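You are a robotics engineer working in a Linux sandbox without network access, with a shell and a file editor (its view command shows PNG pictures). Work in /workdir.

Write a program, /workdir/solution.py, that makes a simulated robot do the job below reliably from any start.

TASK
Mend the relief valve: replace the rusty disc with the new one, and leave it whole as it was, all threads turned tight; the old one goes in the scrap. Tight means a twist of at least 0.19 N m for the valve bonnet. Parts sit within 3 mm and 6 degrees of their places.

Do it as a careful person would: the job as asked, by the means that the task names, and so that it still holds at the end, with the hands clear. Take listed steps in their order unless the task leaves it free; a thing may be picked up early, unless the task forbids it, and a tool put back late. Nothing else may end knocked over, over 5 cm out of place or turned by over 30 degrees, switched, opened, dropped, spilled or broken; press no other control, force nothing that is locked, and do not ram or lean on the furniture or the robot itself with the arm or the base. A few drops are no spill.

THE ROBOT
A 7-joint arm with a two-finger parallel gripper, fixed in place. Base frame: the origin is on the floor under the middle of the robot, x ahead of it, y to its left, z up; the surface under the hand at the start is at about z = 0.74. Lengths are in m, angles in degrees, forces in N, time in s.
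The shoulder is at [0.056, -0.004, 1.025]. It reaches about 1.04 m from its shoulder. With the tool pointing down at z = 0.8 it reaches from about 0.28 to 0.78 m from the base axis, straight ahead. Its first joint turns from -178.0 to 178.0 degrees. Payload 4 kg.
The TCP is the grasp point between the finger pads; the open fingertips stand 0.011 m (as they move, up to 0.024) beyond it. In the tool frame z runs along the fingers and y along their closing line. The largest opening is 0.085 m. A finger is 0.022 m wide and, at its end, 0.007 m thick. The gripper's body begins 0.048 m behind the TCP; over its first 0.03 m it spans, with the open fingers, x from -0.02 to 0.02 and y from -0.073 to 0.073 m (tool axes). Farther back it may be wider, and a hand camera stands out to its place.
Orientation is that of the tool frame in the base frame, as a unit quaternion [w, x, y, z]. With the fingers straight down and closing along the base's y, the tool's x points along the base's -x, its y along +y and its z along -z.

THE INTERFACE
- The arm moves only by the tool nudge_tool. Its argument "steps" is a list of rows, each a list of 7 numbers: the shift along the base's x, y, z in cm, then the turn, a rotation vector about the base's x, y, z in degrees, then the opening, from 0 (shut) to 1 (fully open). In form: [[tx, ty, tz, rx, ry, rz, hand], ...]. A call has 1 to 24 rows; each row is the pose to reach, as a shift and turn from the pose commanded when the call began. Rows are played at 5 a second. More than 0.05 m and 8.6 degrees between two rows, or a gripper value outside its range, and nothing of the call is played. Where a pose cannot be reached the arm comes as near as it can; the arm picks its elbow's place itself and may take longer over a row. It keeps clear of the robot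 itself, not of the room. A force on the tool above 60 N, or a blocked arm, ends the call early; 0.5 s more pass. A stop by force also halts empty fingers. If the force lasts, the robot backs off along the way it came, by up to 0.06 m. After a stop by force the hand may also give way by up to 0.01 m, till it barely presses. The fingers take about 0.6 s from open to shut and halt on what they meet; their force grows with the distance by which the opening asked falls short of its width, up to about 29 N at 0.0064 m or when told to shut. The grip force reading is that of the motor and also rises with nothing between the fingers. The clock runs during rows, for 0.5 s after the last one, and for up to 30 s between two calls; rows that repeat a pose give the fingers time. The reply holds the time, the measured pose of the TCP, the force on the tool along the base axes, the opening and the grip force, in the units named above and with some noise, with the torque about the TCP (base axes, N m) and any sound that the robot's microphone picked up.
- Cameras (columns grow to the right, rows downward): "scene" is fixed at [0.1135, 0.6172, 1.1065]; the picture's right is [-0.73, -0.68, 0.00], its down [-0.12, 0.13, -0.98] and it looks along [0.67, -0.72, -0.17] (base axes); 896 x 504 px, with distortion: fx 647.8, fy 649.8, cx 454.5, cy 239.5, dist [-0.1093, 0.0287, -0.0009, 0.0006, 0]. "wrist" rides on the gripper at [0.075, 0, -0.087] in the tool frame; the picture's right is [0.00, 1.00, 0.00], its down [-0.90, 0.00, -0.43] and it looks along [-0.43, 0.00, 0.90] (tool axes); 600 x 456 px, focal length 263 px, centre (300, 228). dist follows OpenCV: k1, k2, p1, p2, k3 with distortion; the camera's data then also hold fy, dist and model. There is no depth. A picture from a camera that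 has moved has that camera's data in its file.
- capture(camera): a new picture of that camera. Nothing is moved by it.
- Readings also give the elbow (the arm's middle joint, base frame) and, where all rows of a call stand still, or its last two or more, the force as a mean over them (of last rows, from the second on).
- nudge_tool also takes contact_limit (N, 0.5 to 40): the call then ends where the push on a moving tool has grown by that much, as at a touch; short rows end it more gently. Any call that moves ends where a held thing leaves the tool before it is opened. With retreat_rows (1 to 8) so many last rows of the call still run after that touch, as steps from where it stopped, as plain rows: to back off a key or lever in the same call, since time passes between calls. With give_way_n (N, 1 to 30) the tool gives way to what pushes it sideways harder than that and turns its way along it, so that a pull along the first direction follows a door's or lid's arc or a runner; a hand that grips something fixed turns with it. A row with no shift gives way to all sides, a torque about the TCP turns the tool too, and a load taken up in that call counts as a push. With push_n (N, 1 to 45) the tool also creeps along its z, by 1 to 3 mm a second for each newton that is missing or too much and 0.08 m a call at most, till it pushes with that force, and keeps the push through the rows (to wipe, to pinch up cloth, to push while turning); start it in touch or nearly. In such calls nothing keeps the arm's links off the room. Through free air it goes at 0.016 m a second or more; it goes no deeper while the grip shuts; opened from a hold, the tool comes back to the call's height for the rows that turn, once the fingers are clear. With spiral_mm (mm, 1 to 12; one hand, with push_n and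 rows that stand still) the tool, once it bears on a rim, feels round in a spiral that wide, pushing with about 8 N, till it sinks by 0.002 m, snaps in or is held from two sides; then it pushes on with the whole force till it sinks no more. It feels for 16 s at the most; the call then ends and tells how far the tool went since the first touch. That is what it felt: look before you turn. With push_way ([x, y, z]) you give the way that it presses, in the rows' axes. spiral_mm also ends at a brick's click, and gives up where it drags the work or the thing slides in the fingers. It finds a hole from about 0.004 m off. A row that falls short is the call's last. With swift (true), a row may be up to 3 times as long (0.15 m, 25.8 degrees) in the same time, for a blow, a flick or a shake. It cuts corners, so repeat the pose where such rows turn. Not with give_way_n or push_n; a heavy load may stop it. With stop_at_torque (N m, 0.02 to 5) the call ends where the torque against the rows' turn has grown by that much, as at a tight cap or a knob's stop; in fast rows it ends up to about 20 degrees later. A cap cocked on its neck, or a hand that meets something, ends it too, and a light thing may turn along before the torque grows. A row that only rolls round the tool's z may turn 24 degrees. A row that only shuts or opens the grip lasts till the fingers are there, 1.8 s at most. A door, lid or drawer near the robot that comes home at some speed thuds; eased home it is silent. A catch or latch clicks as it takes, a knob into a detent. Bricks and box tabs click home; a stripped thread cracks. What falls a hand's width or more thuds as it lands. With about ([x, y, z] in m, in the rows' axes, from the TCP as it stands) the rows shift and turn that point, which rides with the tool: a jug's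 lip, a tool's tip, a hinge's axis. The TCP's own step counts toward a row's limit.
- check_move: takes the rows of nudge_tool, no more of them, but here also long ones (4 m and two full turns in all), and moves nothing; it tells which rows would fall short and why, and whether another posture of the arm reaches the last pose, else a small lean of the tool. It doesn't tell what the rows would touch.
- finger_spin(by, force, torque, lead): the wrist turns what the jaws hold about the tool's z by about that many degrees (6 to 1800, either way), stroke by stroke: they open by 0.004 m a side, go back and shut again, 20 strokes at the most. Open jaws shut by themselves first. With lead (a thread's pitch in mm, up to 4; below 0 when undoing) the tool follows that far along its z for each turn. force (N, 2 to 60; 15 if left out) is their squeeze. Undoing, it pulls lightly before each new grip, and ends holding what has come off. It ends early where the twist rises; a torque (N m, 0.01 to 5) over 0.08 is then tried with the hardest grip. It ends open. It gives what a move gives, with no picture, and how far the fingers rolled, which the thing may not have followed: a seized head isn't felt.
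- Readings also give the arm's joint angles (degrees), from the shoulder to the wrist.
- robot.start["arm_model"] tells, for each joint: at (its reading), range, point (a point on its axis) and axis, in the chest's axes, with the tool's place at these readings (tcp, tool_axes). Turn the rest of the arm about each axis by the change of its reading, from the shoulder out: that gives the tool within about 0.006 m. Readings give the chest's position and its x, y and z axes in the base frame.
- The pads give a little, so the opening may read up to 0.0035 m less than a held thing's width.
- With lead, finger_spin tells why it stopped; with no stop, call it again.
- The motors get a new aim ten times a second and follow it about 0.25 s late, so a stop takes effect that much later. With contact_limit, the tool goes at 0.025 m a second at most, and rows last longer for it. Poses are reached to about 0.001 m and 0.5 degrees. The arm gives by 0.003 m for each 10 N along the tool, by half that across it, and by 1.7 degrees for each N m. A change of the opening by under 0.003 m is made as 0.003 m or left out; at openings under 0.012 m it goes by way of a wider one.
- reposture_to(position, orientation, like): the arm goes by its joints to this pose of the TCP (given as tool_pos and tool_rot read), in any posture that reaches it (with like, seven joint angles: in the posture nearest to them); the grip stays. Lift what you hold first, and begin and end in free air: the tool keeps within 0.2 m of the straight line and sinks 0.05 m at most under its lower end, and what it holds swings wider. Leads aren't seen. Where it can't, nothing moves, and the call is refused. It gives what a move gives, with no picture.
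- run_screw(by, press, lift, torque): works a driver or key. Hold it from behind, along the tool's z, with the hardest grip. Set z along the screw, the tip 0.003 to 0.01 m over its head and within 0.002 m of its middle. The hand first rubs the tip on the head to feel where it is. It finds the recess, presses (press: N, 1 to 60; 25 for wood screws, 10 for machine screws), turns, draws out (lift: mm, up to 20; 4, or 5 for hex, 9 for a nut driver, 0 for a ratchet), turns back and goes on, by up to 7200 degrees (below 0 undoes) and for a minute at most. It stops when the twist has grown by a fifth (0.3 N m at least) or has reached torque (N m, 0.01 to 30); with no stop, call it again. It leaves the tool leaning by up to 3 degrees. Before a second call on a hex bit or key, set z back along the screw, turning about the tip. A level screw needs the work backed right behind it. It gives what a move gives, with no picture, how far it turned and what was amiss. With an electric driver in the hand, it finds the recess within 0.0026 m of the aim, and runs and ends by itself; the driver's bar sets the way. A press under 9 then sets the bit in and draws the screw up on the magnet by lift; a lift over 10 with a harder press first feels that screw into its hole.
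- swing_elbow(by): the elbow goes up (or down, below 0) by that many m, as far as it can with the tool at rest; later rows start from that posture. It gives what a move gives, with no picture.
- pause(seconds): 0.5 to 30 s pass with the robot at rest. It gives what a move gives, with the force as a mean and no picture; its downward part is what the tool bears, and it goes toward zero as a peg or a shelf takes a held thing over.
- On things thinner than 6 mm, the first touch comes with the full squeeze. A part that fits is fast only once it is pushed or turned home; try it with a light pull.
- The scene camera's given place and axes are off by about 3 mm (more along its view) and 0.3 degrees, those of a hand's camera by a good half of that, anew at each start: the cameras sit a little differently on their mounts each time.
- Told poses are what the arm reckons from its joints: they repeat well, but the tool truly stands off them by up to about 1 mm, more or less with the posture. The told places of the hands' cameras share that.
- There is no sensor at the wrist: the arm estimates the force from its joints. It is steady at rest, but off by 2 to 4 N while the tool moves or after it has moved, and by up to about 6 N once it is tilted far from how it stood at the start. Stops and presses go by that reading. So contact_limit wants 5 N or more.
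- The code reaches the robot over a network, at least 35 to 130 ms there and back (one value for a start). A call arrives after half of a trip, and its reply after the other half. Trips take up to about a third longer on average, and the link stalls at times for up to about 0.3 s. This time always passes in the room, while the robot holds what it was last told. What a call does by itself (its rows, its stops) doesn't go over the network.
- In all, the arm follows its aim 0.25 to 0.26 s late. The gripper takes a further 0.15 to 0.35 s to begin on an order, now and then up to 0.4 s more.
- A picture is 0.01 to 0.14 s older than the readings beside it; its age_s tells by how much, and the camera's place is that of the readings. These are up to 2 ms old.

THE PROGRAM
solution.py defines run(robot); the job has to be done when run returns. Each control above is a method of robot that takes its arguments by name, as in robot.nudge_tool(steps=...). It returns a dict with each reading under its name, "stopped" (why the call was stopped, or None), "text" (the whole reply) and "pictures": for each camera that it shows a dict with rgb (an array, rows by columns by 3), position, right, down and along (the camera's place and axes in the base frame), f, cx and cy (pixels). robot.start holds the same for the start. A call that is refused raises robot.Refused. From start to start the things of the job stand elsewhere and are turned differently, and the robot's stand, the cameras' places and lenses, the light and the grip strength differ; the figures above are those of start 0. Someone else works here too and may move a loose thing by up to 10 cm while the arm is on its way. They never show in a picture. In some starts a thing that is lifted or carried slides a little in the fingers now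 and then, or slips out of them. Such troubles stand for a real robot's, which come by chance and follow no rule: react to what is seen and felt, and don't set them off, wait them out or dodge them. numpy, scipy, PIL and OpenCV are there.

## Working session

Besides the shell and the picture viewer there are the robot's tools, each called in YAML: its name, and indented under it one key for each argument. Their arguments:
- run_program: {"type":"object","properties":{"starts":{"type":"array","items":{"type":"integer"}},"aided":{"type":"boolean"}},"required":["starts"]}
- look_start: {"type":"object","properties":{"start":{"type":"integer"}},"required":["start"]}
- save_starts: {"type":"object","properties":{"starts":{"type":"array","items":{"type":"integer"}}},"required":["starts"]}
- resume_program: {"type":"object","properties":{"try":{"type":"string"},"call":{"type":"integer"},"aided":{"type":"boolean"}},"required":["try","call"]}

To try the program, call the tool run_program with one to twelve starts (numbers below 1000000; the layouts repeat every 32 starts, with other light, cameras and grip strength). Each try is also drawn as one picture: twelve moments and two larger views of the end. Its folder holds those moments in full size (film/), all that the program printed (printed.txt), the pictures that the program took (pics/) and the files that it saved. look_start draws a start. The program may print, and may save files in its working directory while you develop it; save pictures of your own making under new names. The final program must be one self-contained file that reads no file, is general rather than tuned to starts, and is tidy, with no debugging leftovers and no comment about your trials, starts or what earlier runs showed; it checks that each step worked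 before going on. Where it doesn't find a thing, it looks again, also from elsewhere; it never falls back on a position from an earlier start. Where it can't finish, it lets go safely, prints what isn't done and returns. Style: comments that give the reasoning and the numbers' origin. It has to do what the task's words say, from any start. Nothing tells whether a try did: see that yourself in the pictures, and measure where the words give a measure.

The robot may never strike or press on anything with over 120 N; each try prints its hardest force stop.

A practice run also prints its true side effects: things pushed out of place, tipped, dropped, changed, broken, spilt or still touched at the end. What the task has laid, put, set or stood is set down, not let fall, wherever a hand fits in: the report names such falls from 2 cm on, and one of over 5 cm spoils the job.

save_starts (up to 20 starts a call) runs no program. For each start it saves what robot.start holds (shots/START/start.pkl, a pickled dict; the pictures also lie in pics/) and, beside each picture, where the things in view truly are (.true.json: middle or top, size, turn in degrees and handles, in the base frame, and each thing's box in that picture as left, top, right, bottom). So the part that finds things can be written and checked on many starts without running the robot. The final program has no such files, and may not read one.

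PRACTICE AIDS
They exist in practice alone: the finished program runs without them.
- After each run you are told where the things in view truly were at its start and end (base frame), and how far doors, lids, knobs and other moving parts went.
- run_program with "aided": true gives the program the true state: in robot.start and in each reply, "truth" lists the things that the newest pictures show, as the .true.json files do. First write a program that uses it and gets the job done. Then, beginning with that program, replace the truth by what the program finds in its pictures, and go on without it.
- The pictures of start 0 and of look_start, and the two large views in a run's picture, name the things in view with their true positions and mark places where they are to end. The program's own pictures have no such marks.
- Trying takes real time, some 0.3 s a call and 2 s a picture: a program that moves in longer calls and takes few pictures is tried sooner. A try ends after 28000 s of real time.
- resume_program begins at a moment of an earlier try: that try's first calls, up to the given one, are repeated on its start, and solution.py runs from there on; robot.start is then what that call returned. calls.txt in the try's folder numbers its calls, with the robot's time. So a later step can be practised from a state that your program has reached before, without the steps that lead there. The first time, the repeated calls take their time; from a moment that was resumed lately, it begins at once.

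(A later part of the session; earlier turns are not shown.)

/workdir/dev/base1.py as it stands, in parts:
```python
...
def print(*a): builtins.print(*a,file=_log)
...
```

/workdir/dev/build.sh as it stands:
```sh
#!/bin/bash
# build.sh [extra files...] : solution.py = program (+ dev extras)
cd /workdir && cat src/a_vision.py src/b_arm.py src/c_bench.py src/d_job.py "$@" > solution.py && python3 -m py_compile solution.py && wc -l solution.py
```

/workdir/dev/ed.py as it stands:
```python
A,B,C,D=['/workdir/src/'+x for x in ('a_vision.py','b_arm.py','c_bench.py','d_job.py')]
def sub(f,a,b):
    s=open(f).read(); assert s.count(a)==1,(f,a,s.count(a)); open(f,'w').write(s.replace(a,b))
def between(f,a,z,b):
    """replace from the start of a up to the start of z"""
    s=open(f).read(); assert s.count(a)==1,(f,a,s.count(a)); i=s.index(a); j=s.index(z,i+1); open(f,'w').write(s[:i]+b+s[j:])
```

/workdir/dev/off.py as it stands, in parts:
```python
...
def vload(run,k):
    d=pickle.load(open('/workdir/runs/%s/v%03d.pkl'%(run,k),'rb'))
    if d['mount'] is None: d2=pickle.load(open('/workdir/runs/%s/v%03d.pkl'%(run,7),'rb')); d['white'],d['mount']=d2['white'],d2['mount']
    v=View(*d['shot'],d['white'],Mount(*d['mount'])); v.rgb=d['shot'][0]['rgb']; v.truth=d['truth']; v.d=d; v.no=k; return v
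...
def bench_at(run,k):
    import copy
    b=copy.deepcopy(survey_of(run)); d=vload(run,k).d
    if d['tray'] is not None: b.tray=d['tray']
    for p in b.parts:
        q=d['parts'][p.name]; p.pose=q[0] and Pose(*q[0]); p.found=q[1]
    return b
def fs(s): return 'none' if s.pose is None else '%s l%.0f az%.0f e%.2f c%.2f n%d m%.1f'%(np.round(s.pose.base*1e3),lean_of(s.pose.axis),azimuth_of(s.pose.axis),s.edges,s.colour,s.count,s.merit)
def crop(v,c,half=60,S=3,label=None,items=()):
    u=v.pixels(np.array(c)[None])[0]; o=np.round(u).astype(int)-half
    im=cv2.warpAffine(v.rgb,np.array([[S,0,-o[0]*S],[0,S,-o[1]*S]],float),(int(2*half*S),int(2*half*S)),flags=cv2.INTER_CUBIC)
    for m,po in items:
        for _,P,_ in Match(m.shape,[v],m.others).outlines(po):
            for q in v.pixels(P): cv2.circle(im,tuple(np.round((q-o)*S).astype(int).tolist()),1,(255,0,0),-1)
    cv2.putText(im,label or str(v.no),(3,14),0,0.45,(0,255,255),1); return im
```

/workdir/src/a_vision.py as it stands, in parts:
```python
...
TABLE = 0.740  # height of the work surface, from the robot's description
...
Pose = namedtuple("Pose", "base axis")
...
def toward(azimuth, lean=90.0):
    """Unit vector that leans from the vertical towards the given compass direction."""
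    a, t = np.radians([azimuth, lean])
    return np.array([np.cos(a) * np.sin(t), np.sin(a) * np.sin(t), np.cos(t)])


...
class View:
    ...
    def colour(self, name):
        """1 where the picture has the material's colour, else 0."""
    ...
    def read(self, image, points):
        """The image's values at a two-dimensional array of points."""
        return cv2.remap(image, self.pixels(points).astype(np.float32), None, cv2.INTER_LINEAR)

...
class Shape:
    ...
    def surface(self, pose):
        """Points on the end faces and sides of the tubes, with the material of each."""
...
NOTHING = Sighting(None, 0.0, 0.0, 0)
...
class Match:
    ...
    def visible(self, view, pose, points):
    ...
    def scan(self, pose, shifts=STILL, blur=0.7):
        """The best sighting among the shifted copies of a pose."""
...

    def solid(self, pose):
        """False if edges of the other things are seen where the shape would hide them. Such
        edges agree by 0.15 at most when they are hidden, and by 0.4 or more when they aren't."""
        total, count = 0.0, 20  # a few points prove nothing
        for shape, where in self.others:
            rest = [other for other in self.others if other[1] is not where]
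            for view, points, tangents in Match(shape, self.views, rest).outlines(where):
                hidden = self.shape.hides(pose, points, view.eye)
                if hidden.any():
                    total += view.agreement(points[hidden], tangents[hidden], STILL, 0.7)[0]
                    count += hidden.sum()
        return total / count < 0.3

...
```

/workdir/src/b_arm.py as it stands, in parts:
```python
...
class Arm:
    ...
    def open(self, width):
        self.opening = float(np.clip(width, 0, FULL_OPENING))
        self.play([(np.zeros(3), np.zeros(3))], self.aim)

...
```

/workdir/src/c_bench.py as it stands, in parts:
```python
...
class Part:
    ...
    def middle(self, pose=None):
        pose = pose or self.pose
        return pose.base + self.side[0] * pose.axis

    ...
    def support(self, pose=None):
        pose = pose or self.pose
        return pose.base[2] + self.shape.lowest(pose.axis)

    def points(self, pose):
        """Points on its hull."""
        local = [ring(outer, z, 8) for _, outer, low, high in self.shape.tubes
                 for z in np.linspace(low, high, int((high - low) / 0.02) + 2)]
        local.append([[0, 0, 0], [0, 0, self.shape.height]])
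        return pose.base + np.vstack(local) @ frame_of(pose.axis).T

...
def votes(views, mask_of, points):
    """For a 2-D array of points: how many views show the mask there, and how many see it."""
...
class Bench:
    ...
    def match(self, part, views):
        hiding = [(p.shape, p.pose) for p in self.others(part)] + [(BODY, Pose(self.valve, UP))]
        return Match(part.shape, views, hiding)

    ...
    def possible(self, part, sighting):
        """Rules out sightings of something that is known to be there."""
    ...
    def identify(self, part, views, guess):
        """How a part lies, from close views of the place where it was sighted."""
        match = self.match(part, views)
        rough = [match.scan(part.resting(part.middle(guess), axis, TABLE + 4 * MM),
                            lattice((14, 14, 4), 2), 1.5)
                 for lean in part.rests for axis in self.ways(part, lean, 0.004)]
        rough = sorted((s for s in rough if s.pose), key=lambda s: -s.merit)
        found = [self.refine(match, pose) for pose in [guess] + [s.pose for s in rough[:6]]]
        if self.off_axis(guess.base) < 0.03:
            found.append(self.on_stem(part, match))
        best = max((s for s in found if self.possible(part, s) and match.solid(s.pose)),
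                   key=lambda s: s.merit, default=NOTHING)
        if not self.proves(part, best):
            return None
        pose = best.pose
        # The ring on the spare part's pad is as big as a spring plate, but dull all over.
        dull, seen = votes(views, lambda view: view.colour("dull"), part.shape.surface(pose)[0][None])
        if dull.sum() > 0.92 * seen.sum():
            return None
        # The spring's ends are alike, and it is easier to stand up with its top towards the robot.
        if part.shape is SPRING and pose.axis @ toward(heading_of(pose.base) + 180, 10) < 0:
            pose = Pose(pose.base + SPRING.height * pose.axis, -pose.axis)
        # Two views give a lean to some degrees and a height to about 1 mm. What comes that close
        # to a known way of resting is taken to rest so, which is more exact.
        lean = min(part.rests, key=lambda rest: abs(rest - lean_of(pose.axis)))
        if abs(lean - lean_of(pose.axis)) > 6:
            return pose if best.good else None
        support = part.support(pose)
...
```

View /tmp/a.png

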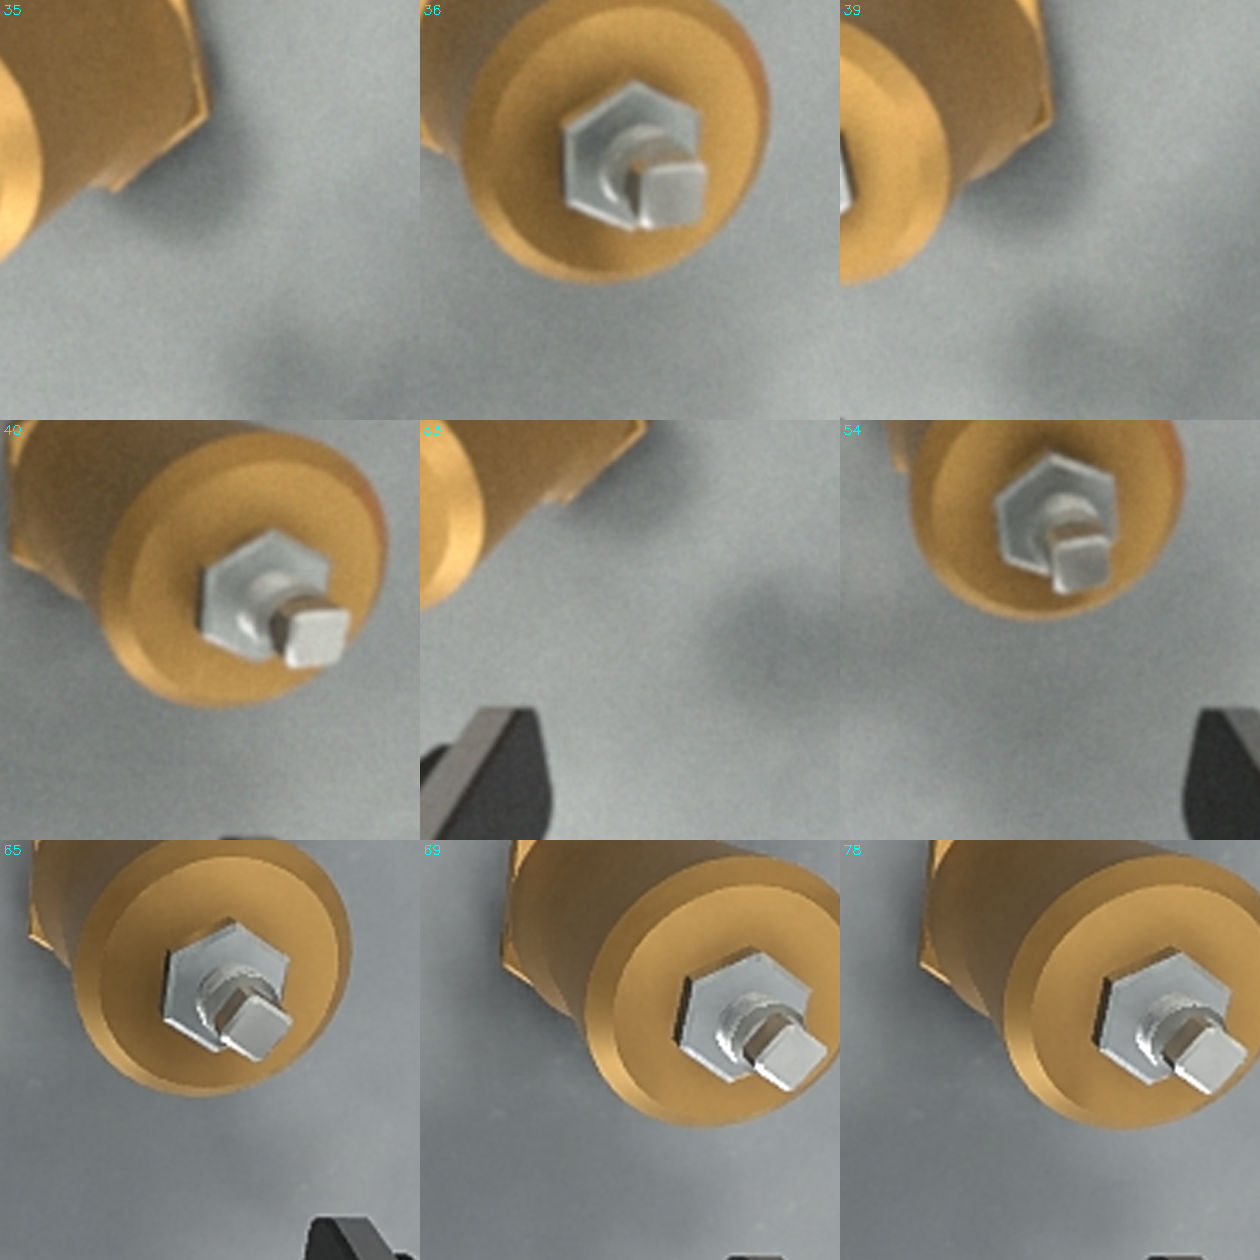

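```bash
cd /workdir && cat > /tmp/t20.py <<'EOF'
exec(open('/workdir/dev/off.py').read())
import os
for run in sys.argv[1:]:
    txt=open('runs/%s/log.txt'%run).read(); n=0
    for m in re.finditer(r'< identify (\w+ spring plate) \[v(\d+), v(\d+)\] P\(\[([^\]]*)\] lean ([\d.]+) az ([-\d]+)\) = (.*) cpu',txt):
        name,k1,k2=m.group(1),int(m.group(2)),int(m.group(3)); g=np.array(list(map(float,m.group(4).split())))
        b=bench_at(run,k1); vs=[vload(run,k) for k in (k1,k2)]; p=[p for p in b.parts if p.name==name][0]
        po=b.identify(p,vs,Pose(g,toward(float(m.group(6)),float(m.group(5)))))
        if po is None: continue
        M=b.match(p,vs); s=M.scan(po)
        each=[b.match(p,[v]).scan(po) for v in vs]
        print(run,name[:5],k1,fs(s),'each',['%.2f/%d'%(e.edges,e.count) for e in each],'sup %.1f'%(1e3*(p.support(po)-TABLE)),flush=True)
        ims=[crop(v,p.middle(po),45,2,'%s %d'%(run[2:3]+run[9:],v.no),[(M,po)] if i else []) for i,v in ((0,vs[0]),(1,vs[0]),(1,vs[1]))]
        cv2.imwrite('/tmp/pl/%s_%03d.png'%(run,k1),np.hstack(ims)[...,::-1])
EOF
mkdir -p /tmp/pl; rm -f /tmp/pl/*; R=$(cd runs; grep -l "identify .* spring plate" 01[4-7]*/log.txt | cut -d/ -f1); echo $R; set -- $R; (python3 /tmp/t20.py ${@:1:5} > /tmp/o1.txt & python3 /tmp/t20.py ${@:6} > /tmp/o2.txt; wait); cat /tmp/o1.txt /tmp/o2.txt
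```

```text
014_start13 014_start14 015_start20 015_start21 015_start22 016_start25 016_start26 017_start25 017_start27 017_start28 017_start30
014_start14 lower 62 [570.  -6. 740.] l0 az-136 e0.58 c1.00 n271 m6.3 each ['0.61/134', '0.56/137'] sup -0.0
015_start20 lower 35 [565. -45. 740.] l0 az-171 e0.58 c1.00 n278 m6.3 each ['0.60/140', '0.55/138'] sup -0.0
015_start20 lower 89 [ 508. -104.  740.] l0 az134 e0.61 c1.00 n281 m6.9 each ['0.61/141', '0.61/140'] sup -0.0
015_start20 upper 93 [532.  51. 740.] l0 az-130 e0.57 c1.00 n184 m5.1 each ['0.58/91', '0.57/93'] sup -0.0
015_start21 upper 83 [693. 229. 754.] l180 az47 e0.59 c1.00 n271 m6.4 each ['0.62/135', '0.56/136'] sup -0.0
015_start21 upper 98 [582. -59. 756.] l90 az84 e0.34 c1.00 n166 m1.7 each ['0.28/88', '0.40/78'] sup 0.0
015_start21 upper 130 [666. 125. 754.] l95 az-92 e0.34 c0.75 n175 m1.4 each ['0.49/82', '0.21/93'] sup -2.9
015_start21 upper 160 [582. -58. 756.] l90 az84 e0.37 c1.00 n169 m2.2 each ['0.35/90', '0.40/79'] sup 0.0
015_start22 lower 32 [680.  50. 828.] l0 az23 e0.55 c0.81 n258 m4.5 each ['0.60/129', '0.50/129'] sup 88.0
015_start22 lower 39 [680.  50. 828.] l0 az19 e0.59 c0.83 n257 m5.2 each ['0.63/129', '0.54/128'] sup 88.0
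015_start22 upper 95 [ 560. -142.  740.] l0 az-34 e0.60 c1.00 n185 m5.4 each ['0.58/92', '0.62/93'] sup 0.0
015_start22 upper 114 [478. -17. 752.] l180 az156 e0.60 c1.00 n280 m6.6 each ['0.61/141', '0.58/139'] sup -2.2
015_start22 upper 215 [ 770. -108.  753.] l80 az-178 e0.38 c1.00 n150 m2.2 each ['0.40/84', '0.36/66'] sup -1.9
015_start22 upper 261 [600. 182. 756.] l90 az-28 e0.39 c1.00 n171 m2.4 each ['0.45/83', '0.33/88'] sup -0.0
015_start22 upper 269 [ 639. -353.  755.] l89 az89 e0.34 c0.66 n191 m1.3 each ['0.29/95', '0.39/96'] sup -0.6
015_start22 upper 282 [600. 182. 756.] l90 az-26 e0.37 c1.00 n171 m2.2 each ['0.49/84', '0.25/87'] sup 0.0
015_start22 upper 324 [600. 183. 756.] l90 az-29 e0.38 c1.00 n174 m2.4 each ['0.44/83', '0.33/91'] sup -0.0
015_start22 upper 399 [ 640. -353.  755.] l90 az89 e0.33 c0.67 n196 m1.2 each ['0.28/100', '0.38/96'] sup -1.0
016_start25 lower 33 [631. 203. 754.] l180 az16 e0.61 c1.00 n169 m5.3 each ['0.63/78', '0.59/91'] sup -0.0
016_start25 lower 46 [606. 245. 756.] l90 az-67 e0.34 c1.00 n178 m1.9 each ['0.33/94', '0.35/84'] sup -0.0
016_start25 lower 60 [606. 245. 756.] l90 az-67 e0.37 c1.00 n171 m2.3 each ['0.31/92', '0.44/79'] sup -0.0
016_start25 lower 62 [541.  73. 756.] l90 az-88 e0.25 c0.60 n68 m0.3 each ['0.08/19', '0.32/49'] sup -0.0
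016_start25 lower 72 [606. 245. 756.] l90 az-67 e0.31 c1.00 n178 m1.5 each ['0.31/94', '0.32/84'] sup -0.0
016_start25 lower 86 [606. 244. 756.] l90 az-67 e0.37 c1.00 n181 m2.3 each ['0.32/98', '0.43/83'] sup -0.0
016_start25 lower 100 [606. 245. 756.] l90 az-67 e0.35 c1.00 n180 m2.0 each ['0.32/96', '0.39/84'] sup 0.0
016_start25 lower 142 [606. 245. 756.] l90 az-67 e0.34 c1.00 n180 m1.9 each ['0.25/95', '0.45/85'] sup -0.0
016_start25 lower 154 [606. 245. 756.] l90 az-67 e0.31 c1.00 n173 m1.4 each ['0.27/93', '0.35/80'] sup -0.0
016_start25 lower 170 [606. 245. 756.] l90 az-67 e0.35 c1.00 n179 m2.0 each ['0.34/96', '0.35/83'] sup 0.0
016_start25 lower 184 [606. 245. 756.] l90 az-67 e0.33 c1.00 n177 m1.8 each ['0.28/94', '0.40/83'] sup -0.0
016_start25 lower 250 [606. 245. 756.] l90 az-67 e0.33 c1.00 n180 m1.7 each ['0.24/96', '0.43/84'] sup -0.0
016_start26 lower 172 [571. 156. 740.] l0 az-141 e0.56 c1.00 n263 m5.9 each ['0.60/136', '0.52/127'] sup -0.0
016_start26 lower 179 [535.  66. 740.] l0 az-132 e0.56 c1.00 n275 m6.0 each ['0.59/137', '0.54/138'] sup -0.0
016_start26 upper 198 [609. 330. 740.] l0 az127 e0.61 c1.00 n181 m5.5 each ['0.63/90', '0.58/91'] sup 0.0
017_start25 lower 80 [577. 104. 754.] l180 az-74 e0.57 c1.00 n184 m5.0 each ['0.59/93', '0.54/91'] sup -0.0
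017_start25 lower 84 [510. 143. 754.] l180 az74 e0.57 c1.00 n176 m4.9 each ['0.56/85', '0.58/91'] sup -0.0
017_start25 lower 93 [513. 157. 756.] l90 az153 e0.28 c1.00 n174 m1.0 each ['0.39/82', '0.18/92'] sup -0.0
017_start25 lower 103 [504. 166. 756.] l90 az-27 e0.27 c1.00 n195 m1.0 each ['0.31/104', '0.23/91'] sup -0.0
017_start25 lower 120 [492. 120. 740.] l0 az103 e0.55 c1.00 n269 m5.8 each ['0.55/129', '0.55/140'] sup -0.0
017_start25 lower 140 [469.  98. 740.] l0 az161 e0.58 c1.00 n277 m6.3 each ['0.59/139', '0.57/138'] sup -0.0
017_start25 lower 147 [472.  91. 740.] l0 az-98 e0.57 c1.00 n272 m6.0 each ['0.57/137', '0.56/135'] sup -0.0
017_start25 lower 186 [680.  50. 828.] l0 az22 e0.55 c0.82 n250 m4.6 each ['0.59/125', '0.52/125'] sup 88.0
017_start27 upper 129 [671. 102. 750.] l0 az86 e0.59 c0.93 n183 m4.9 each ['0.60/90', '0.58/93'] sup 10.2
017_start28 lower 53 [552. 106. 756.] l90 az-160 e0.26 c0.97 n75 m0.5 each ['0.14/43', '0.41/32'] sup -0.0
017_start28 lower 81 [677. 148. 827.] l7 az29 e0.58 c0.84 n257 m5.1 each ['0.64/129', '0.52/128'] sup 85.6
017_start30 lower 68 [549. 230. 768.] l94 az-145 e0.36 c0.95 n46 m1.1 each ['0.36/46', '0.00/0'] sup 11.6
017_start30 lower 73 [547. 230. 764.] l91 az-148 e0.35 c1.00 n44 m1.0 each ['0.35/44', '0.00/0'] sup 7.6
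017_start30 lower 77 [549. 229. 767.] l95 az-145 e0.39 c0.95 n45 m1.2 each ['0.39/45', '0.00/0'] sup 10.0
017_start30 lower 82 [544. 228. 756.] l90 az-132 e0.28 c0.99 n51 m0.5 each ['0.28/51', '0.00/0'] sup 0.0
017_start30 lower 84 [680. 150. 828.] l0 az29 e0.59 c0.81 n256 m5.0 each ['0.64/127', '0.54/129'] sup 88.0
```

```bash
cd /tmp/pl && python3 -c "
import cv2,numpy as np
fs='015_start21_098 015_start21_130 015_start22_215 015_start22_261 015_start22_269 016_start25_046 016_start25_062 017_start25_093 017_start25_103 017_start30_068'.split()
ims=[cv2.imread(f+'.png') for f in fs]
im=np.vstack([np.hstack(ims[i:i+2]) for i in range(0,10,2)])
cv2.imwrite('/tmp/a.png',cv2.resize(im,None,fx=1.4,fy=1.4))"
```

```text
(no output)
```

View /tmp/a.png

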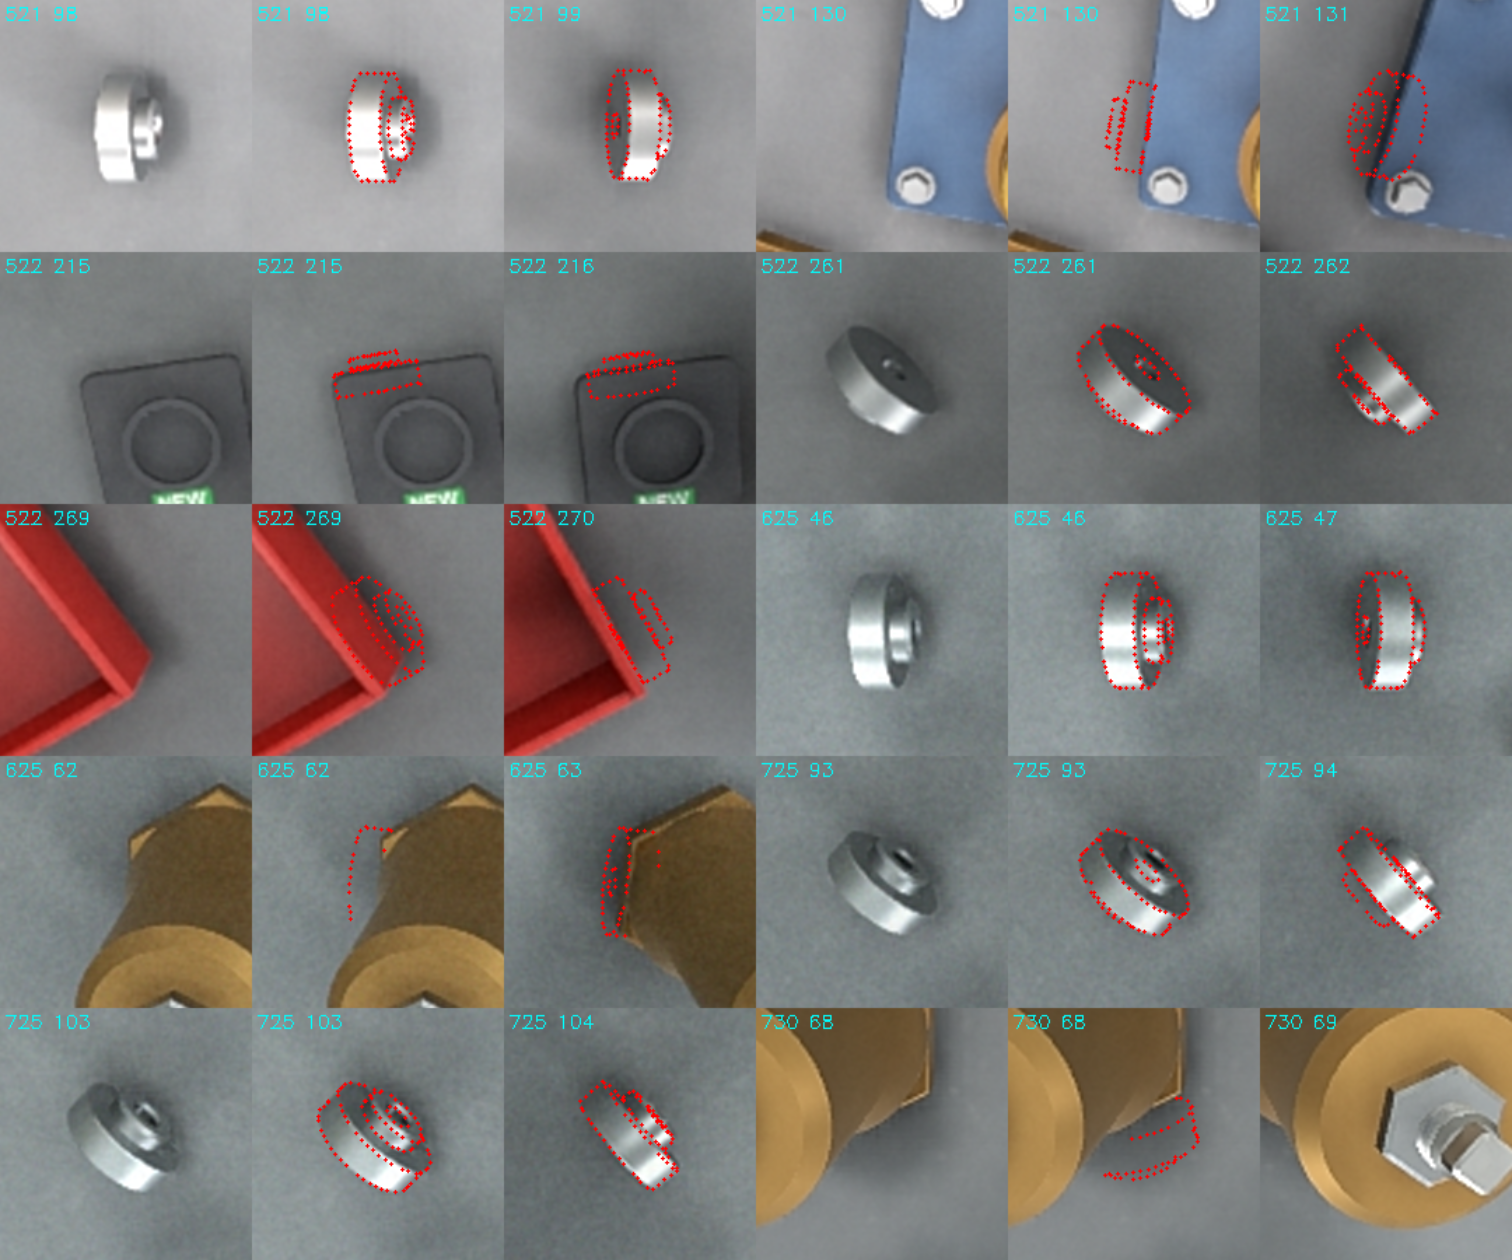

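```bash
cd /workdir && cat > /tmp/t21.py <<'EOF'
exec(open('/workdir/dev/off.py').read())
for l in open('/tmp/o1.txt').read().split('\n')+open('/tmp/o2.txt').read().split('\n'):
    m=re.match(r'(\S+) (\w+) (\d+) \[([^\]]*)\] l(\d+) az([-\d]+) (\S+ \S+ \S+)',l)
    if not m: continue
    run,k=m.group(1),int(m.group(3)); b=bench_at(run,k); p=b.stack[1 if m.group(2)=='lower' else 3]
    po=Pose(np.array(list(map(float,m.group(4).split())))*1e-3,toward(float(m.group(6)),float(m.group(5))))
    vs=[vload(run,j) for j in (k,k+1)]; M=b.match(p,vs); S=p.shape.surface(po)[0]; V=[]; ring_=[]
    for v in vs:
        ok=M.visible(v,po,S); 
        if ok.any(): V+=list(v.read(v.hsv[...,2].copy(),S[ok][None])[0])
    V=np.array(V)
    w,seen=votes(vs,lambda v:v.colour('white'),S[None]); d,_=votes(vs,lambda v:v.colour('dull'),S[None]); sm,_=votes(vs,smooth,S[None])
    print(run,k,'l'+m.group(5),m.group(7),'p10 %.2f p50 %.2f p90 %.2f max %.2f'%tuple(np.percentile(V,[10,50,90,100])),'white %.2f dull %.2f smooth %.2f'%(w.sum()/seen.sum(),d.sum()/seen.sum(),sm.sum()/seen.sum()))
EOF
python3 /tmp/t21.py
```

```text
014_start14 62 l0 e0.58 c1.00 n271 p10 0.63 p50 1.00 p90 1.22 max 1.35 white 0.28 dull 0.16 smooth 0.38
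015_start20 35 l0 e0.58 c1.00 n278 p10 0.65 p50 1.01 p90 1.24 max 1.38 white 0.21 dull 0.15 smooth 0.38
015_start20 89 l0 e0.61 c1.00 n281 p10 0.71 p50 1.02 p90 1.39 max 1.51 white 0.39 dull 0.11 smooth 0.38
015_start20 93 l0 e0.57 c1.00 n184 p10 0.62 p50 1.06 p90 1.22 max 1.28 white 0.35 dull 0.17 smooth 0.46
015_start21 83 l180 e0.59 c1.00 n271 p10 0.72 p50 1.05 p90 1.33 max 1.40 white 0.40 dull 0.10 smooth 0.41
015_start21 98 l90 e0.34 c1.00 n166 p10 0.62 p50 0.92 p90 1.40 max 1.52 white 0.39 dull 0.29 smooth 0.14
015_start21 130 l95 e0.34 c0.75 n175 p10 0.39 p50 0.78 p90 0.93 max 0.97 white 0.00 dull 0.46 smooth 0.18
015_start21 160 l90 e0.37 c1.00 n169 p10 0.63 p50 0.99 p90 1.41 max 1.52 white 0.42 dull 0.28 smooth 0.14
015_start22 32 l0 e0.55 c0.81 n258 p10 0.76 p50 0.95 p90 1.21 max 1.28 white 0.12 dull 0.08 smooth 0.24
015_start22 39 l0 e0.59 c0.83 n257 p10 0.82 p50 1.03 p90 1.28 max 1.33 white 0.17 dull 0.04 smooth 0.28
015_start22 95 l0 e0.60 c1.00 n185 p10 0.75 p50 1.10 p90 1.45 max 1.55 white 0.48 dull 0.08 smooth 0.41
015_start22 114 l180 e0.60 c1.00 n280 p10 0.77 p50 1.07 p90 1.24 max 1.45 white 0.38 dull 0.10 smooth 0.35
015_start22 215 l80 e0.38 c1.00 n150 p10 0.53 p50 0.69 p90 0.86 max 0.90 white 0.00 dull 0.87 smooth 0.33
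015_start22 261 l90 e0.39 c1.00 n171 p10 0.53 p50 0.74 p90 1.30 max 1.89 white 0.34 dull 0.41 smooth 0.12
015_start22 269 l89 e0.34 c0.66 n191 p10 0.62 p50 0.76 p90 1.30 max 1.39 white 0.00 dull 0.57 smooth 0.28
015_start22 282 l90 e0.37 c1.00 n171 p10 0.53 p50 0.68 p90 1.28 max 1.84 white 0.27 dull 0.45 smooth 0.12
015_start22 324 l90 e0.38 c1.00 n174 p10 0.52 p50 0.70 p90 1.31 max 1.81 white 0.28 dull 0.44 smooth 0.13
015_start22 399 l90 e0.33 c0.67 n196 p10 0.59 p50 0.74 p90 1.25 max 1.37 white 0.00 dull 0.60 smooth 0.31
016_start25 33 l180 e0.61 c1.00 n169 p10 0.68 p50 1.13 p90 1.35 max 1.38 white 0.56 dull 0.11 smooth 0.43
016_start25 46 l90 e0.34 c1.00 n178 p10 0.51 p50 0.80 p90 1.40 max 1.77 white 0.36 dull 0.42 smooth 0.13
016_start25 60 l90 e0.37 c1.00 n171 p10 0.54 p50 0.80 p90 1.40 max 1.79 white 0.37 dull 0.40 smooth 0.06
016_start25 62 l90 e0.25 c0.60 n68 p10 0.46 p50 0.58 p90 0.76 max 0.84 white 0.00 dull 0.21 smooth 0.12
016_start25 72 l90 e0.31 c1.00 n178 p10 0.58 p50 0.90 p90 1.39 max 1.78 white 0.42 dull 0.38 smooth 0.07
016_start25 86 l90 e0.37 c1.00 n181 p10 0.64 p50 0.91 p90 1.50 max 1.79 white 0.45 dull 0.31 smooth 0.07
016_start25 100 l90 e0.35 c1.00 n180 p10 0.56 p50 0.82 p90 1.37 max 1.74 white 0.38 dull 0.41 smooth 0.07
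016_start25 142 l90 e0.34 c1.00 n180 p10 0.51 p50 0.84 p90 1.32 max 1.73 white 0.32 dull 0.40 smooth 0.09
016_start25 154 l90 e0.31 c1.00 n173 p10 0.53 p50 0.87 p90 1.35 max 1.77 white 0.38 dull 0.39 smooth 0.10
016_start25 170 l90 e0.35 c1.00 n179 p10 0.59 p50 0.86 p90 1.41 max 1.79 white 0.43 dull 0.39 smooth 0.09
016_start25 184 l90 e0.33 c1.00 n177 p10 0.57 p50 0.84 p90 1.39 max 1.77 white 0.40 dull 0.39 smooth 0.09
016_start25 250 l90 e0.33 c1.00 n180 p10 0.58 p50 0.82 p90 1.39 max 1.78 white 0.37 dull 0.40 smooth 0.09
016_start26 172 l0 e0.56 c1.00 n263 p10 0.72 p50 1.06 p90 1.26 max 1.35 white 0.38 dull 0.12 smooth 0.34
016_start26 179 l0 e0.56 c1.00 n275 p10 0.70 p50 1.01 p90 1.16 max 1.24 white 0.15 dull 0.13 smooth 0.41
016_start26 198 l0 e0.61 c1.00 n181 p10 0.66 p50 0.96 p90 1.21 max 1.25 white 0.31 dull 0.13 smooth 0.49
017_start25 80 l180 e0.57 c1.00 n184 p10 0.67 p50 0.94 p90 1.20 max 1.26 white 0.30 dull 0.13 smooth 0.50
017_start25 84 l180 e0.57 c1.00 n176 p10 0.73 p50 1.10 p90 1.24 max 1.27 white 0.53 dull 0.09 smooth 0.45
017_start25 93 l90 e0.28 c1.00 n174 p10 0.55 p50 0.78 p90 1.34 max 1.75 white 0.30 dull 0.45 smooth 0.16
017_start25 103 l90 e0.27 c1.00 n195 p10 0.52 p50 0.85 p90 1.16 max 1.76 white 0.17 dull 0.50 smooth 0.13
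017_start25 120 l0 e0.55 c1.00 n269 p10 0.74 p50 1.10 p90 1.27 max 1.36 white 0.51 dull 0.10 smooth 0.41
017_start25 140 l0 e0.58 c1.00 n277 p10 0.59 p50 1.00 p90 1.19 max 1.26 white 0.20 dull 0.17 smooth 0.38
017_start25 147 l0 e0.57 c1.00 n272 p10 0.71 p50 1.02 p90 1.15 max 1.26 white 0.14 dull 0.13 smooth 0.40
017_start25 186 l0 e0.55 c0.82 n250 p10 0.74 p50 0.97 p90 1.26 max 1.33 white 0.16 dull 0.19 smooth 0.33
017_start27 129 l0 e0.59 c0.93 n183 p10 0.62 p50 0.92 p90 1.25 max 1.30 white 0.35 dull 0.15 smooth 0.45
017_start28 53 l90 e0.26 c0.97 n75 p10 0.73 p50 0.82 p90 0.91 max 0.96 white 0.00 dull 0.44 smooth 0.53
017_start28 81 l7 e0.58 c0.84 n257 p10 0.72 p50 1.02 p90 1.36 max 1.44 white 0.37 dull 0.12 smooth 0.38
017_start30 68 l94 e0.36 c0.95 n46 p10 0.58 p50 0.70 p90 0.74 max 0.76 white 0.05 dull 0.40 smooth 0.30
017_start30 73 l91 e0.35 c1.00 n44 p10 0.64 p50 0.77 p90 0.82 max 0.84 white 0.05 dull 0.35 smooth 0.33
017_start30 77 l95 e0.39 c0.95 n45 p10 0.62 p50 0.72 p90 0.77 max 0.78 white 0.05 dull 0.42 smooth 0.31
017_start30 82 l90 e0.28 c0.99 n51 p10 0.61 p50 0.72 p90 0.78 max 0.79 white 0.01 dull 0.45 smooth 0.39
017_start30 84 l0 e0.59 c0.81 n256 p10 0.84 p50 1.07 p90 1.23 max 1.26 white 0.20 dull 0.01 smooth 0.30
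```

```bash
cd /workdir && cat > /tmp/e.py <<'EOF'
exec(open('/workdir/dev/ed.py').read())
sub(A,'''    def solid(self, pose):
''','''    def share(self, pose, material):
        """How much of the shape's visible surface has a material's colour."""
        surface = self.shape.surface(pose)[0]
        colours = [view.read(view.colour(material), surface[None])[0][self.visible(view, pose, surface)]
                   for view in self.views]
        return float(np.concatenate(colours + [[0]]).mean())

    def solid(self, pose):
''')
sub(A,'''        surface = self.shape.surface(pose)[0]
        colours = [view.read(view.colour(material), surface[None])[0][self.visible(view, pose, surface)]
                   for view in self.views]
''','''        points = self.shape.surface(pose)[0]
        colours = [v.read(v.colour(material), points[None])[0, self.visible(v, pose, points)]
                   for v in self.views]
''')
sub(C,'''        best = max((s for s in found if self.possible(part, s) and match.solid(s.pose)),
                   key=lambda s: s.merit, default=NOTHING)
''','''        found = [s for s in found if self.possible(part, s) and match.solid(s.pose)]
        if part.shape.main_materials == {"steel"}:
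            # A tenth of a spring plate or more glints. A straight edge beside a shadow doesn't,
            # nor does the ring on the spare part's pad, which is as big but dull all over.
            found = [s for s in found if match.share(s.pose, "white") > 0.02
                     or s.edges > 0.45 and match.share(s.pose, "dull") < 0.7]
        best = max(found, key=lambda s: s.merit, default=NOTHING)
''')
between(C,'''        # The ring on the spare part's pad is as big as a spring plate, but dull all over.
''','''        # The spring's ends are alike''','')
EOF
python3 /tmp/e.py; rm -f /tmp/pl/*; R=$(cd runs; grep -l "identify .* spring plate" 01[4-7]*/log.txt | cut -d/ -f1); set -- $R; (python3 /tmp/t20.py ${@:1:5} > /tmp/o3.txt & python3 /tmp/t20.py ${@:6} > /tmp/o4.txt; wait); cat /tmp/o1.txt /tmp/o2.txt > /tmp/x1; cat /tmp/o3.txt /tmp/o4.txt > /tmp/x2; diff /tmp/x1 /tmp/x2
```

```text
7d6
< 015_start21 upper 130 [666. 125. 754.] l95 az-92 e0.34 c0.75 n175 m1.4 each ['0.49/82', '0.21/93'] sup -2.9
13d11
< 015_start22 upper 215 [ 770. -108.  753.] l80 az-178 e0.38 c1.00 n150 m2.2 each ['0.40/84', '0.36/66'] sup -1.9
15d12
< 015_start22 upper 269 [ 639. -353.  755.] l89 az89 e0.34 c0.66 n191 m1.3 each ['0.29/95', '0.39/96'] sup -0.6
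18d14
< 015_start22 upper 399 [ 640. -353.  755.] l90 az89 e0.33 c0.67 n196 m1.2 each ['0.28/100', '0.38/96'] sup -1.0
22d17
< 016_start25 lower 62 [541.  73. 756.] l90 az-88 e0.25 c0.60 n68 m0.3 each ['0.08/19', '0.32/49'] sup -0.0
43d37
< 017_start28 lower 53 [552. 106. 756.] l90 az-160 e0.26 c0.97 n75 m0.5 each ['0.14/43', '0.41/32'] sup -0.0
45,48d38
< 017_start30 lower 68 [549. 230. 768.] l94 az-145 e0.36 c0.95 n46 m1.1 each ['0.36/46', '0.00/0'] sup 11.6
< 017_start30 lower 73 [547. 230. 764.] l91 az-148 e0.35 c1.00 n44 m1.0 each ['0.35/44', '0.00/0'] sup 7.6
< 017_start30 lower 77 [549. 229. 767.] l95 az-145 e0.39 c0.95 n45 m1.2 each ['0.39/45', '0.00/0'] sup 10.0
< 017_start30 lower 82 [544. 228. 756.] l90 az-132 e0.28 c0.99 n51 m0.5 each ['0.28/51', '0.00/0'] sup 0.0
```

```bash
cd /workdir && cp -r src /tmp/src_v5 && dev/build.sh dev/harness.py
```

```text
2074 solution.py
```

run_program:
  starts: [31,32,33,34,36,38,42,43]
  aided: true

```text
start 31: the program ran to its end; ended at 665 s after 473 calls; force stops 0; side effects: none; picture: runs/018_start31/film.png
truly, at the start (base frame, m): new disc middle [0.781, 0.129, 0.792], turned -109.0 degrees; valve bonnet middle [0.68, 0.15, 0.858], turned -90.0 degrees; scrap top [0.733, -0.124, 0.744], turned -171.0 degrees
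truly, at the end (base frame, m): valve bonnet middle [0.68, 0.15, 0.858], turned -84.0 degrees; rusty disc middle [0.736, -0.125, 0.796], turned -114.0 degrees; scrap top [0.733, -0.124, 0.744], turned -171.0 degrees; scrap tray middle [0.733, -0.124, 0.755], turned -171.0 degrees; relief valve leaflet middle [0.996, 0.284, 0.873], turned -100.0 degrees
The valve has its new disc and is tight; the rusty disc is in the scrap.
t=665 views=88 230 SLIP 6;

start 32: the program ran to its end; ended at 747 s after 527 calls; force stops 0; side effects: none; picture: runs/018_start32/film.png
truly, at the start (base frame, m): new disc middle [0.705, 0.163, 0.792], turned 19.0 degrees; valve bonnet middle [0.73, 0.05, 0.858], turned -90.0 degrees; scrap top [0.74, -0.26, 0.744], turned -90.0 degrees
truly, at the end (base frame, m): valve bonnet middle [0.73, 0.05, 0.858], turned -86.0 degrees; rusty disc middle [0.741, -0.26, 0.796], turned -113.0 degrees; scrap top [0.74, -0.26, 0.744], turned -90.0 degrees; relief valve leaflet middle [1.058, 0.061, 0.873], turned -87.0 degrees; scrap tray middle [0.74, -0.26, 0.755], turned -90.0 degrees
The valve has its new disc and is tight; the rusty disc is in the scrap.
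t=747 views=99 414 SLIP 4; ; 532 SLIP 4;

start 33: the program ran to its end; ended at 654 s after 466 calls; force stops 0; side effects: none; picture: runs/018_start33/film.png
truly, at the start (base frame, m): new disc middle [0.6, 0.112, 0.792], turned -165.0 degrees; valve bonnet middle [0.72, 0.05, 0.858], turned 90.0 degrees; scrap top [0.71, 0.36, 0.744], turned 90.0 degrees; relief valve leaflet middle [0.392, -0.044, 0.873], turned 91.0 degrees
truly, at the end (base frame, m): valve bonnet middle [0.72, 0.05, 0.858], turned 108.0 degrees; rusty disc middle [0.71, 0.36, 0.796], turned 115.0 degrees; scrap top [0.71, 0.36, 0.744], turned 90.0 degrees; relief valve leaflet middle [0.392, -0.044, 0.873], turned 91.0 degrees; scrap tray middle [0.71, 0.36, 0.755], turned 90.0 degrees
The valve has its new disc and is tight; the rusty disc is in the scrap.
t=654 views=85

start 34: the program ran to its end; ended at 756 s after 504 calls; force stops 0; side effects: none; picture: runs/018_start34/film.png
truly, at the start (base frame, m): new disc middle [0.542, 0.095, 0.792], turned 53.0 degrees; valve bonnet middle [0.72, -0.15, 0.858], turned 90.0 degrees; scrap top [0.71, 0.16, 0.744], turned 90.0 degrees; relief valve leaflet middle [0.433, -0.229, 0.873], turned 83.0 degrees; scrap tray middle [0.71, 0.16, 0.755], turned 90.0 degrees
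truly, at the end (base frame, m): valve bonnet middle [0.72, -0.15, 0.858], turned -160.0 degrees; rusty disc middle [0.711, 0.16, 0.795], turned 117.0 degrees; scrap top [0.71, 0.16, 0.744], turned 90.0 degrees; relief valve leaflet middle [0.433, -0.229, 0.873], turned 83.0 degrees; scrap tray middle [0.71, 0.16, 0.755], turned 90.0 degrees
The valve has its new disc and is tight; the rusty disc is in the scrap.
t=756 views=90 535 upper spring plate is not where it was

start 36: the program ran to its end; ended at 678 s after 460 calls; force stops 0; side effects: none; picture: runs/018_start36/film.png
truly, at the start (base frame, m): new disc middle [0.62, 0.295, 0.792], turned -122.0 degrees; valve bonnet middle [0.68, 0.2, 0.858], turned -90.0 degrees; scrap top [0.69, -0.11, 0.744], turned -90.0 degrees; scrap tray middle [0.69, -0.11, 0.755], turned -90.0 degrees
truly, at the end (base frame, m): valve bonnet middle [0.68, 0.2, 0.858], turned -77.0 degrees; rusty disc middle [0.691, -0.111, 0.796], turned -118.0 degrees; scrap top [0.69, -0.11, 0.744], turned -90.0 degrees; relief valve leaflet middle [0.929, 0.237, 0.873], turned -101.0 degrees; scrap tray middle [0.69, -0.11, 0.755], turned -90.0 degrees
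The valve has its new disc and is tight; the rusty disc is in the scrap.
t=678 views=85

start 38: the program ran to its end; ended at 733 s after 503 calls; force stops 0; side effects: none; picture: runs/018_start38/film.png
truly, at the start (base frame, m): new disc middle [0.724, -0.001, 0.792], turned -168.0 degrees; valve bonnet middle [0.68, 0.1, 0.858], turned -90.0 degrees; scrap top [0.69, -0.21, 0.744], turned -90.0 degrees
truly, at the end (base frame, m): valve bonnet middle [0.68, 0.1, 0.858], turned 19.0 degrees; rusty disc middle [0.685, -0.211, 0.796], turned -117.0 degrees; scrap top [0.69, -0.21, 0.744], turned -90.0 degrees; relief valve leaflet middle [0.958, 0.18, 0.873], turned -106.0 degrees; scrap tray middle [0.69, -0.21, 0.755], turned -90.0 degrees
The valve has its new disc and is tight; the rusty disc is in the scrap.
t=733 views=92 236 SLIP 8; ; 266 lower spring plate is not where it was

start 42: the program ran to its end; ended at 992 s after 750 calls; force stops 0; side effects: none; picture: runs/018_start42/film.png
truly, at the start (base frame, m): new disc middle [0.557, -0.025, 0.792], turned -142.0 degrees; valve bonnet middle [0.68, 0.05, 0.858], turned -90.0 degrees; scrap top [0.69, -0.26, 0.744], turned -90.0 degrees; scrap tray middle [0.69, -0.26, 0.755], turned -90.0 degrees
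truly, at the end (base frame, m): valve bonnet middle [0.68, 0.05, 0.858], turned -86.0 degrees; rusty disc middle [0.69, -0.261, 0.796], turned -115.0 degrees; scrap top [0.69, -0.26, 0.744], turned -90.0 degrees; relief valve leaflet middle [0.962, 0.016, 0.873], turned -70.0 degrees; scrap tray middle [0.69, -0.26, 0.755], turned -90.0 degrees
The valve has its new disc and is tight; the rusty disc is in the scrap.
t=992 views=144 122 SLIP 6; ; 239 SLIP 5; ; 461 spindle guide has slid in fingers; 466 SLIP 7; ; 533 spindle guide is not where it was; 661 SLIP 1;

start 43: the program ran to its end; ended at 667 s after 457 calls; force stops 0; side effects: none; picture: runs/018_start43/film.png
truly, at the start (base frame, m): new disc middle [0.707, 0.019, 0.792], turned -138.0 degrees; valve bonnet middle [0.73, 0.15, 0.858], turned -90.0 degrees; scrap top [0.74, -0.16, 0.744], turned -90.0 degrees
truly, at the end (base frame, m): valve bonnet middle [0.73, 0.15, 0.858], turned -84.0 degrees; rusty disc middle [0.742, -0.161, 0.796], turned -116.0 degrees; scrap top [0.74, -0.16, 0.744], turned -90.0 degrees; relief valve leaflet middle [0.987, 0.289, 0.873], turned -105.0 degrees; scrap tray middle [0.74, -0.16, 0.755], turned -90.0 degrees
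The valve has its new disc and is tight; the rusty disc is in the scrap.
t=667 views=85
```

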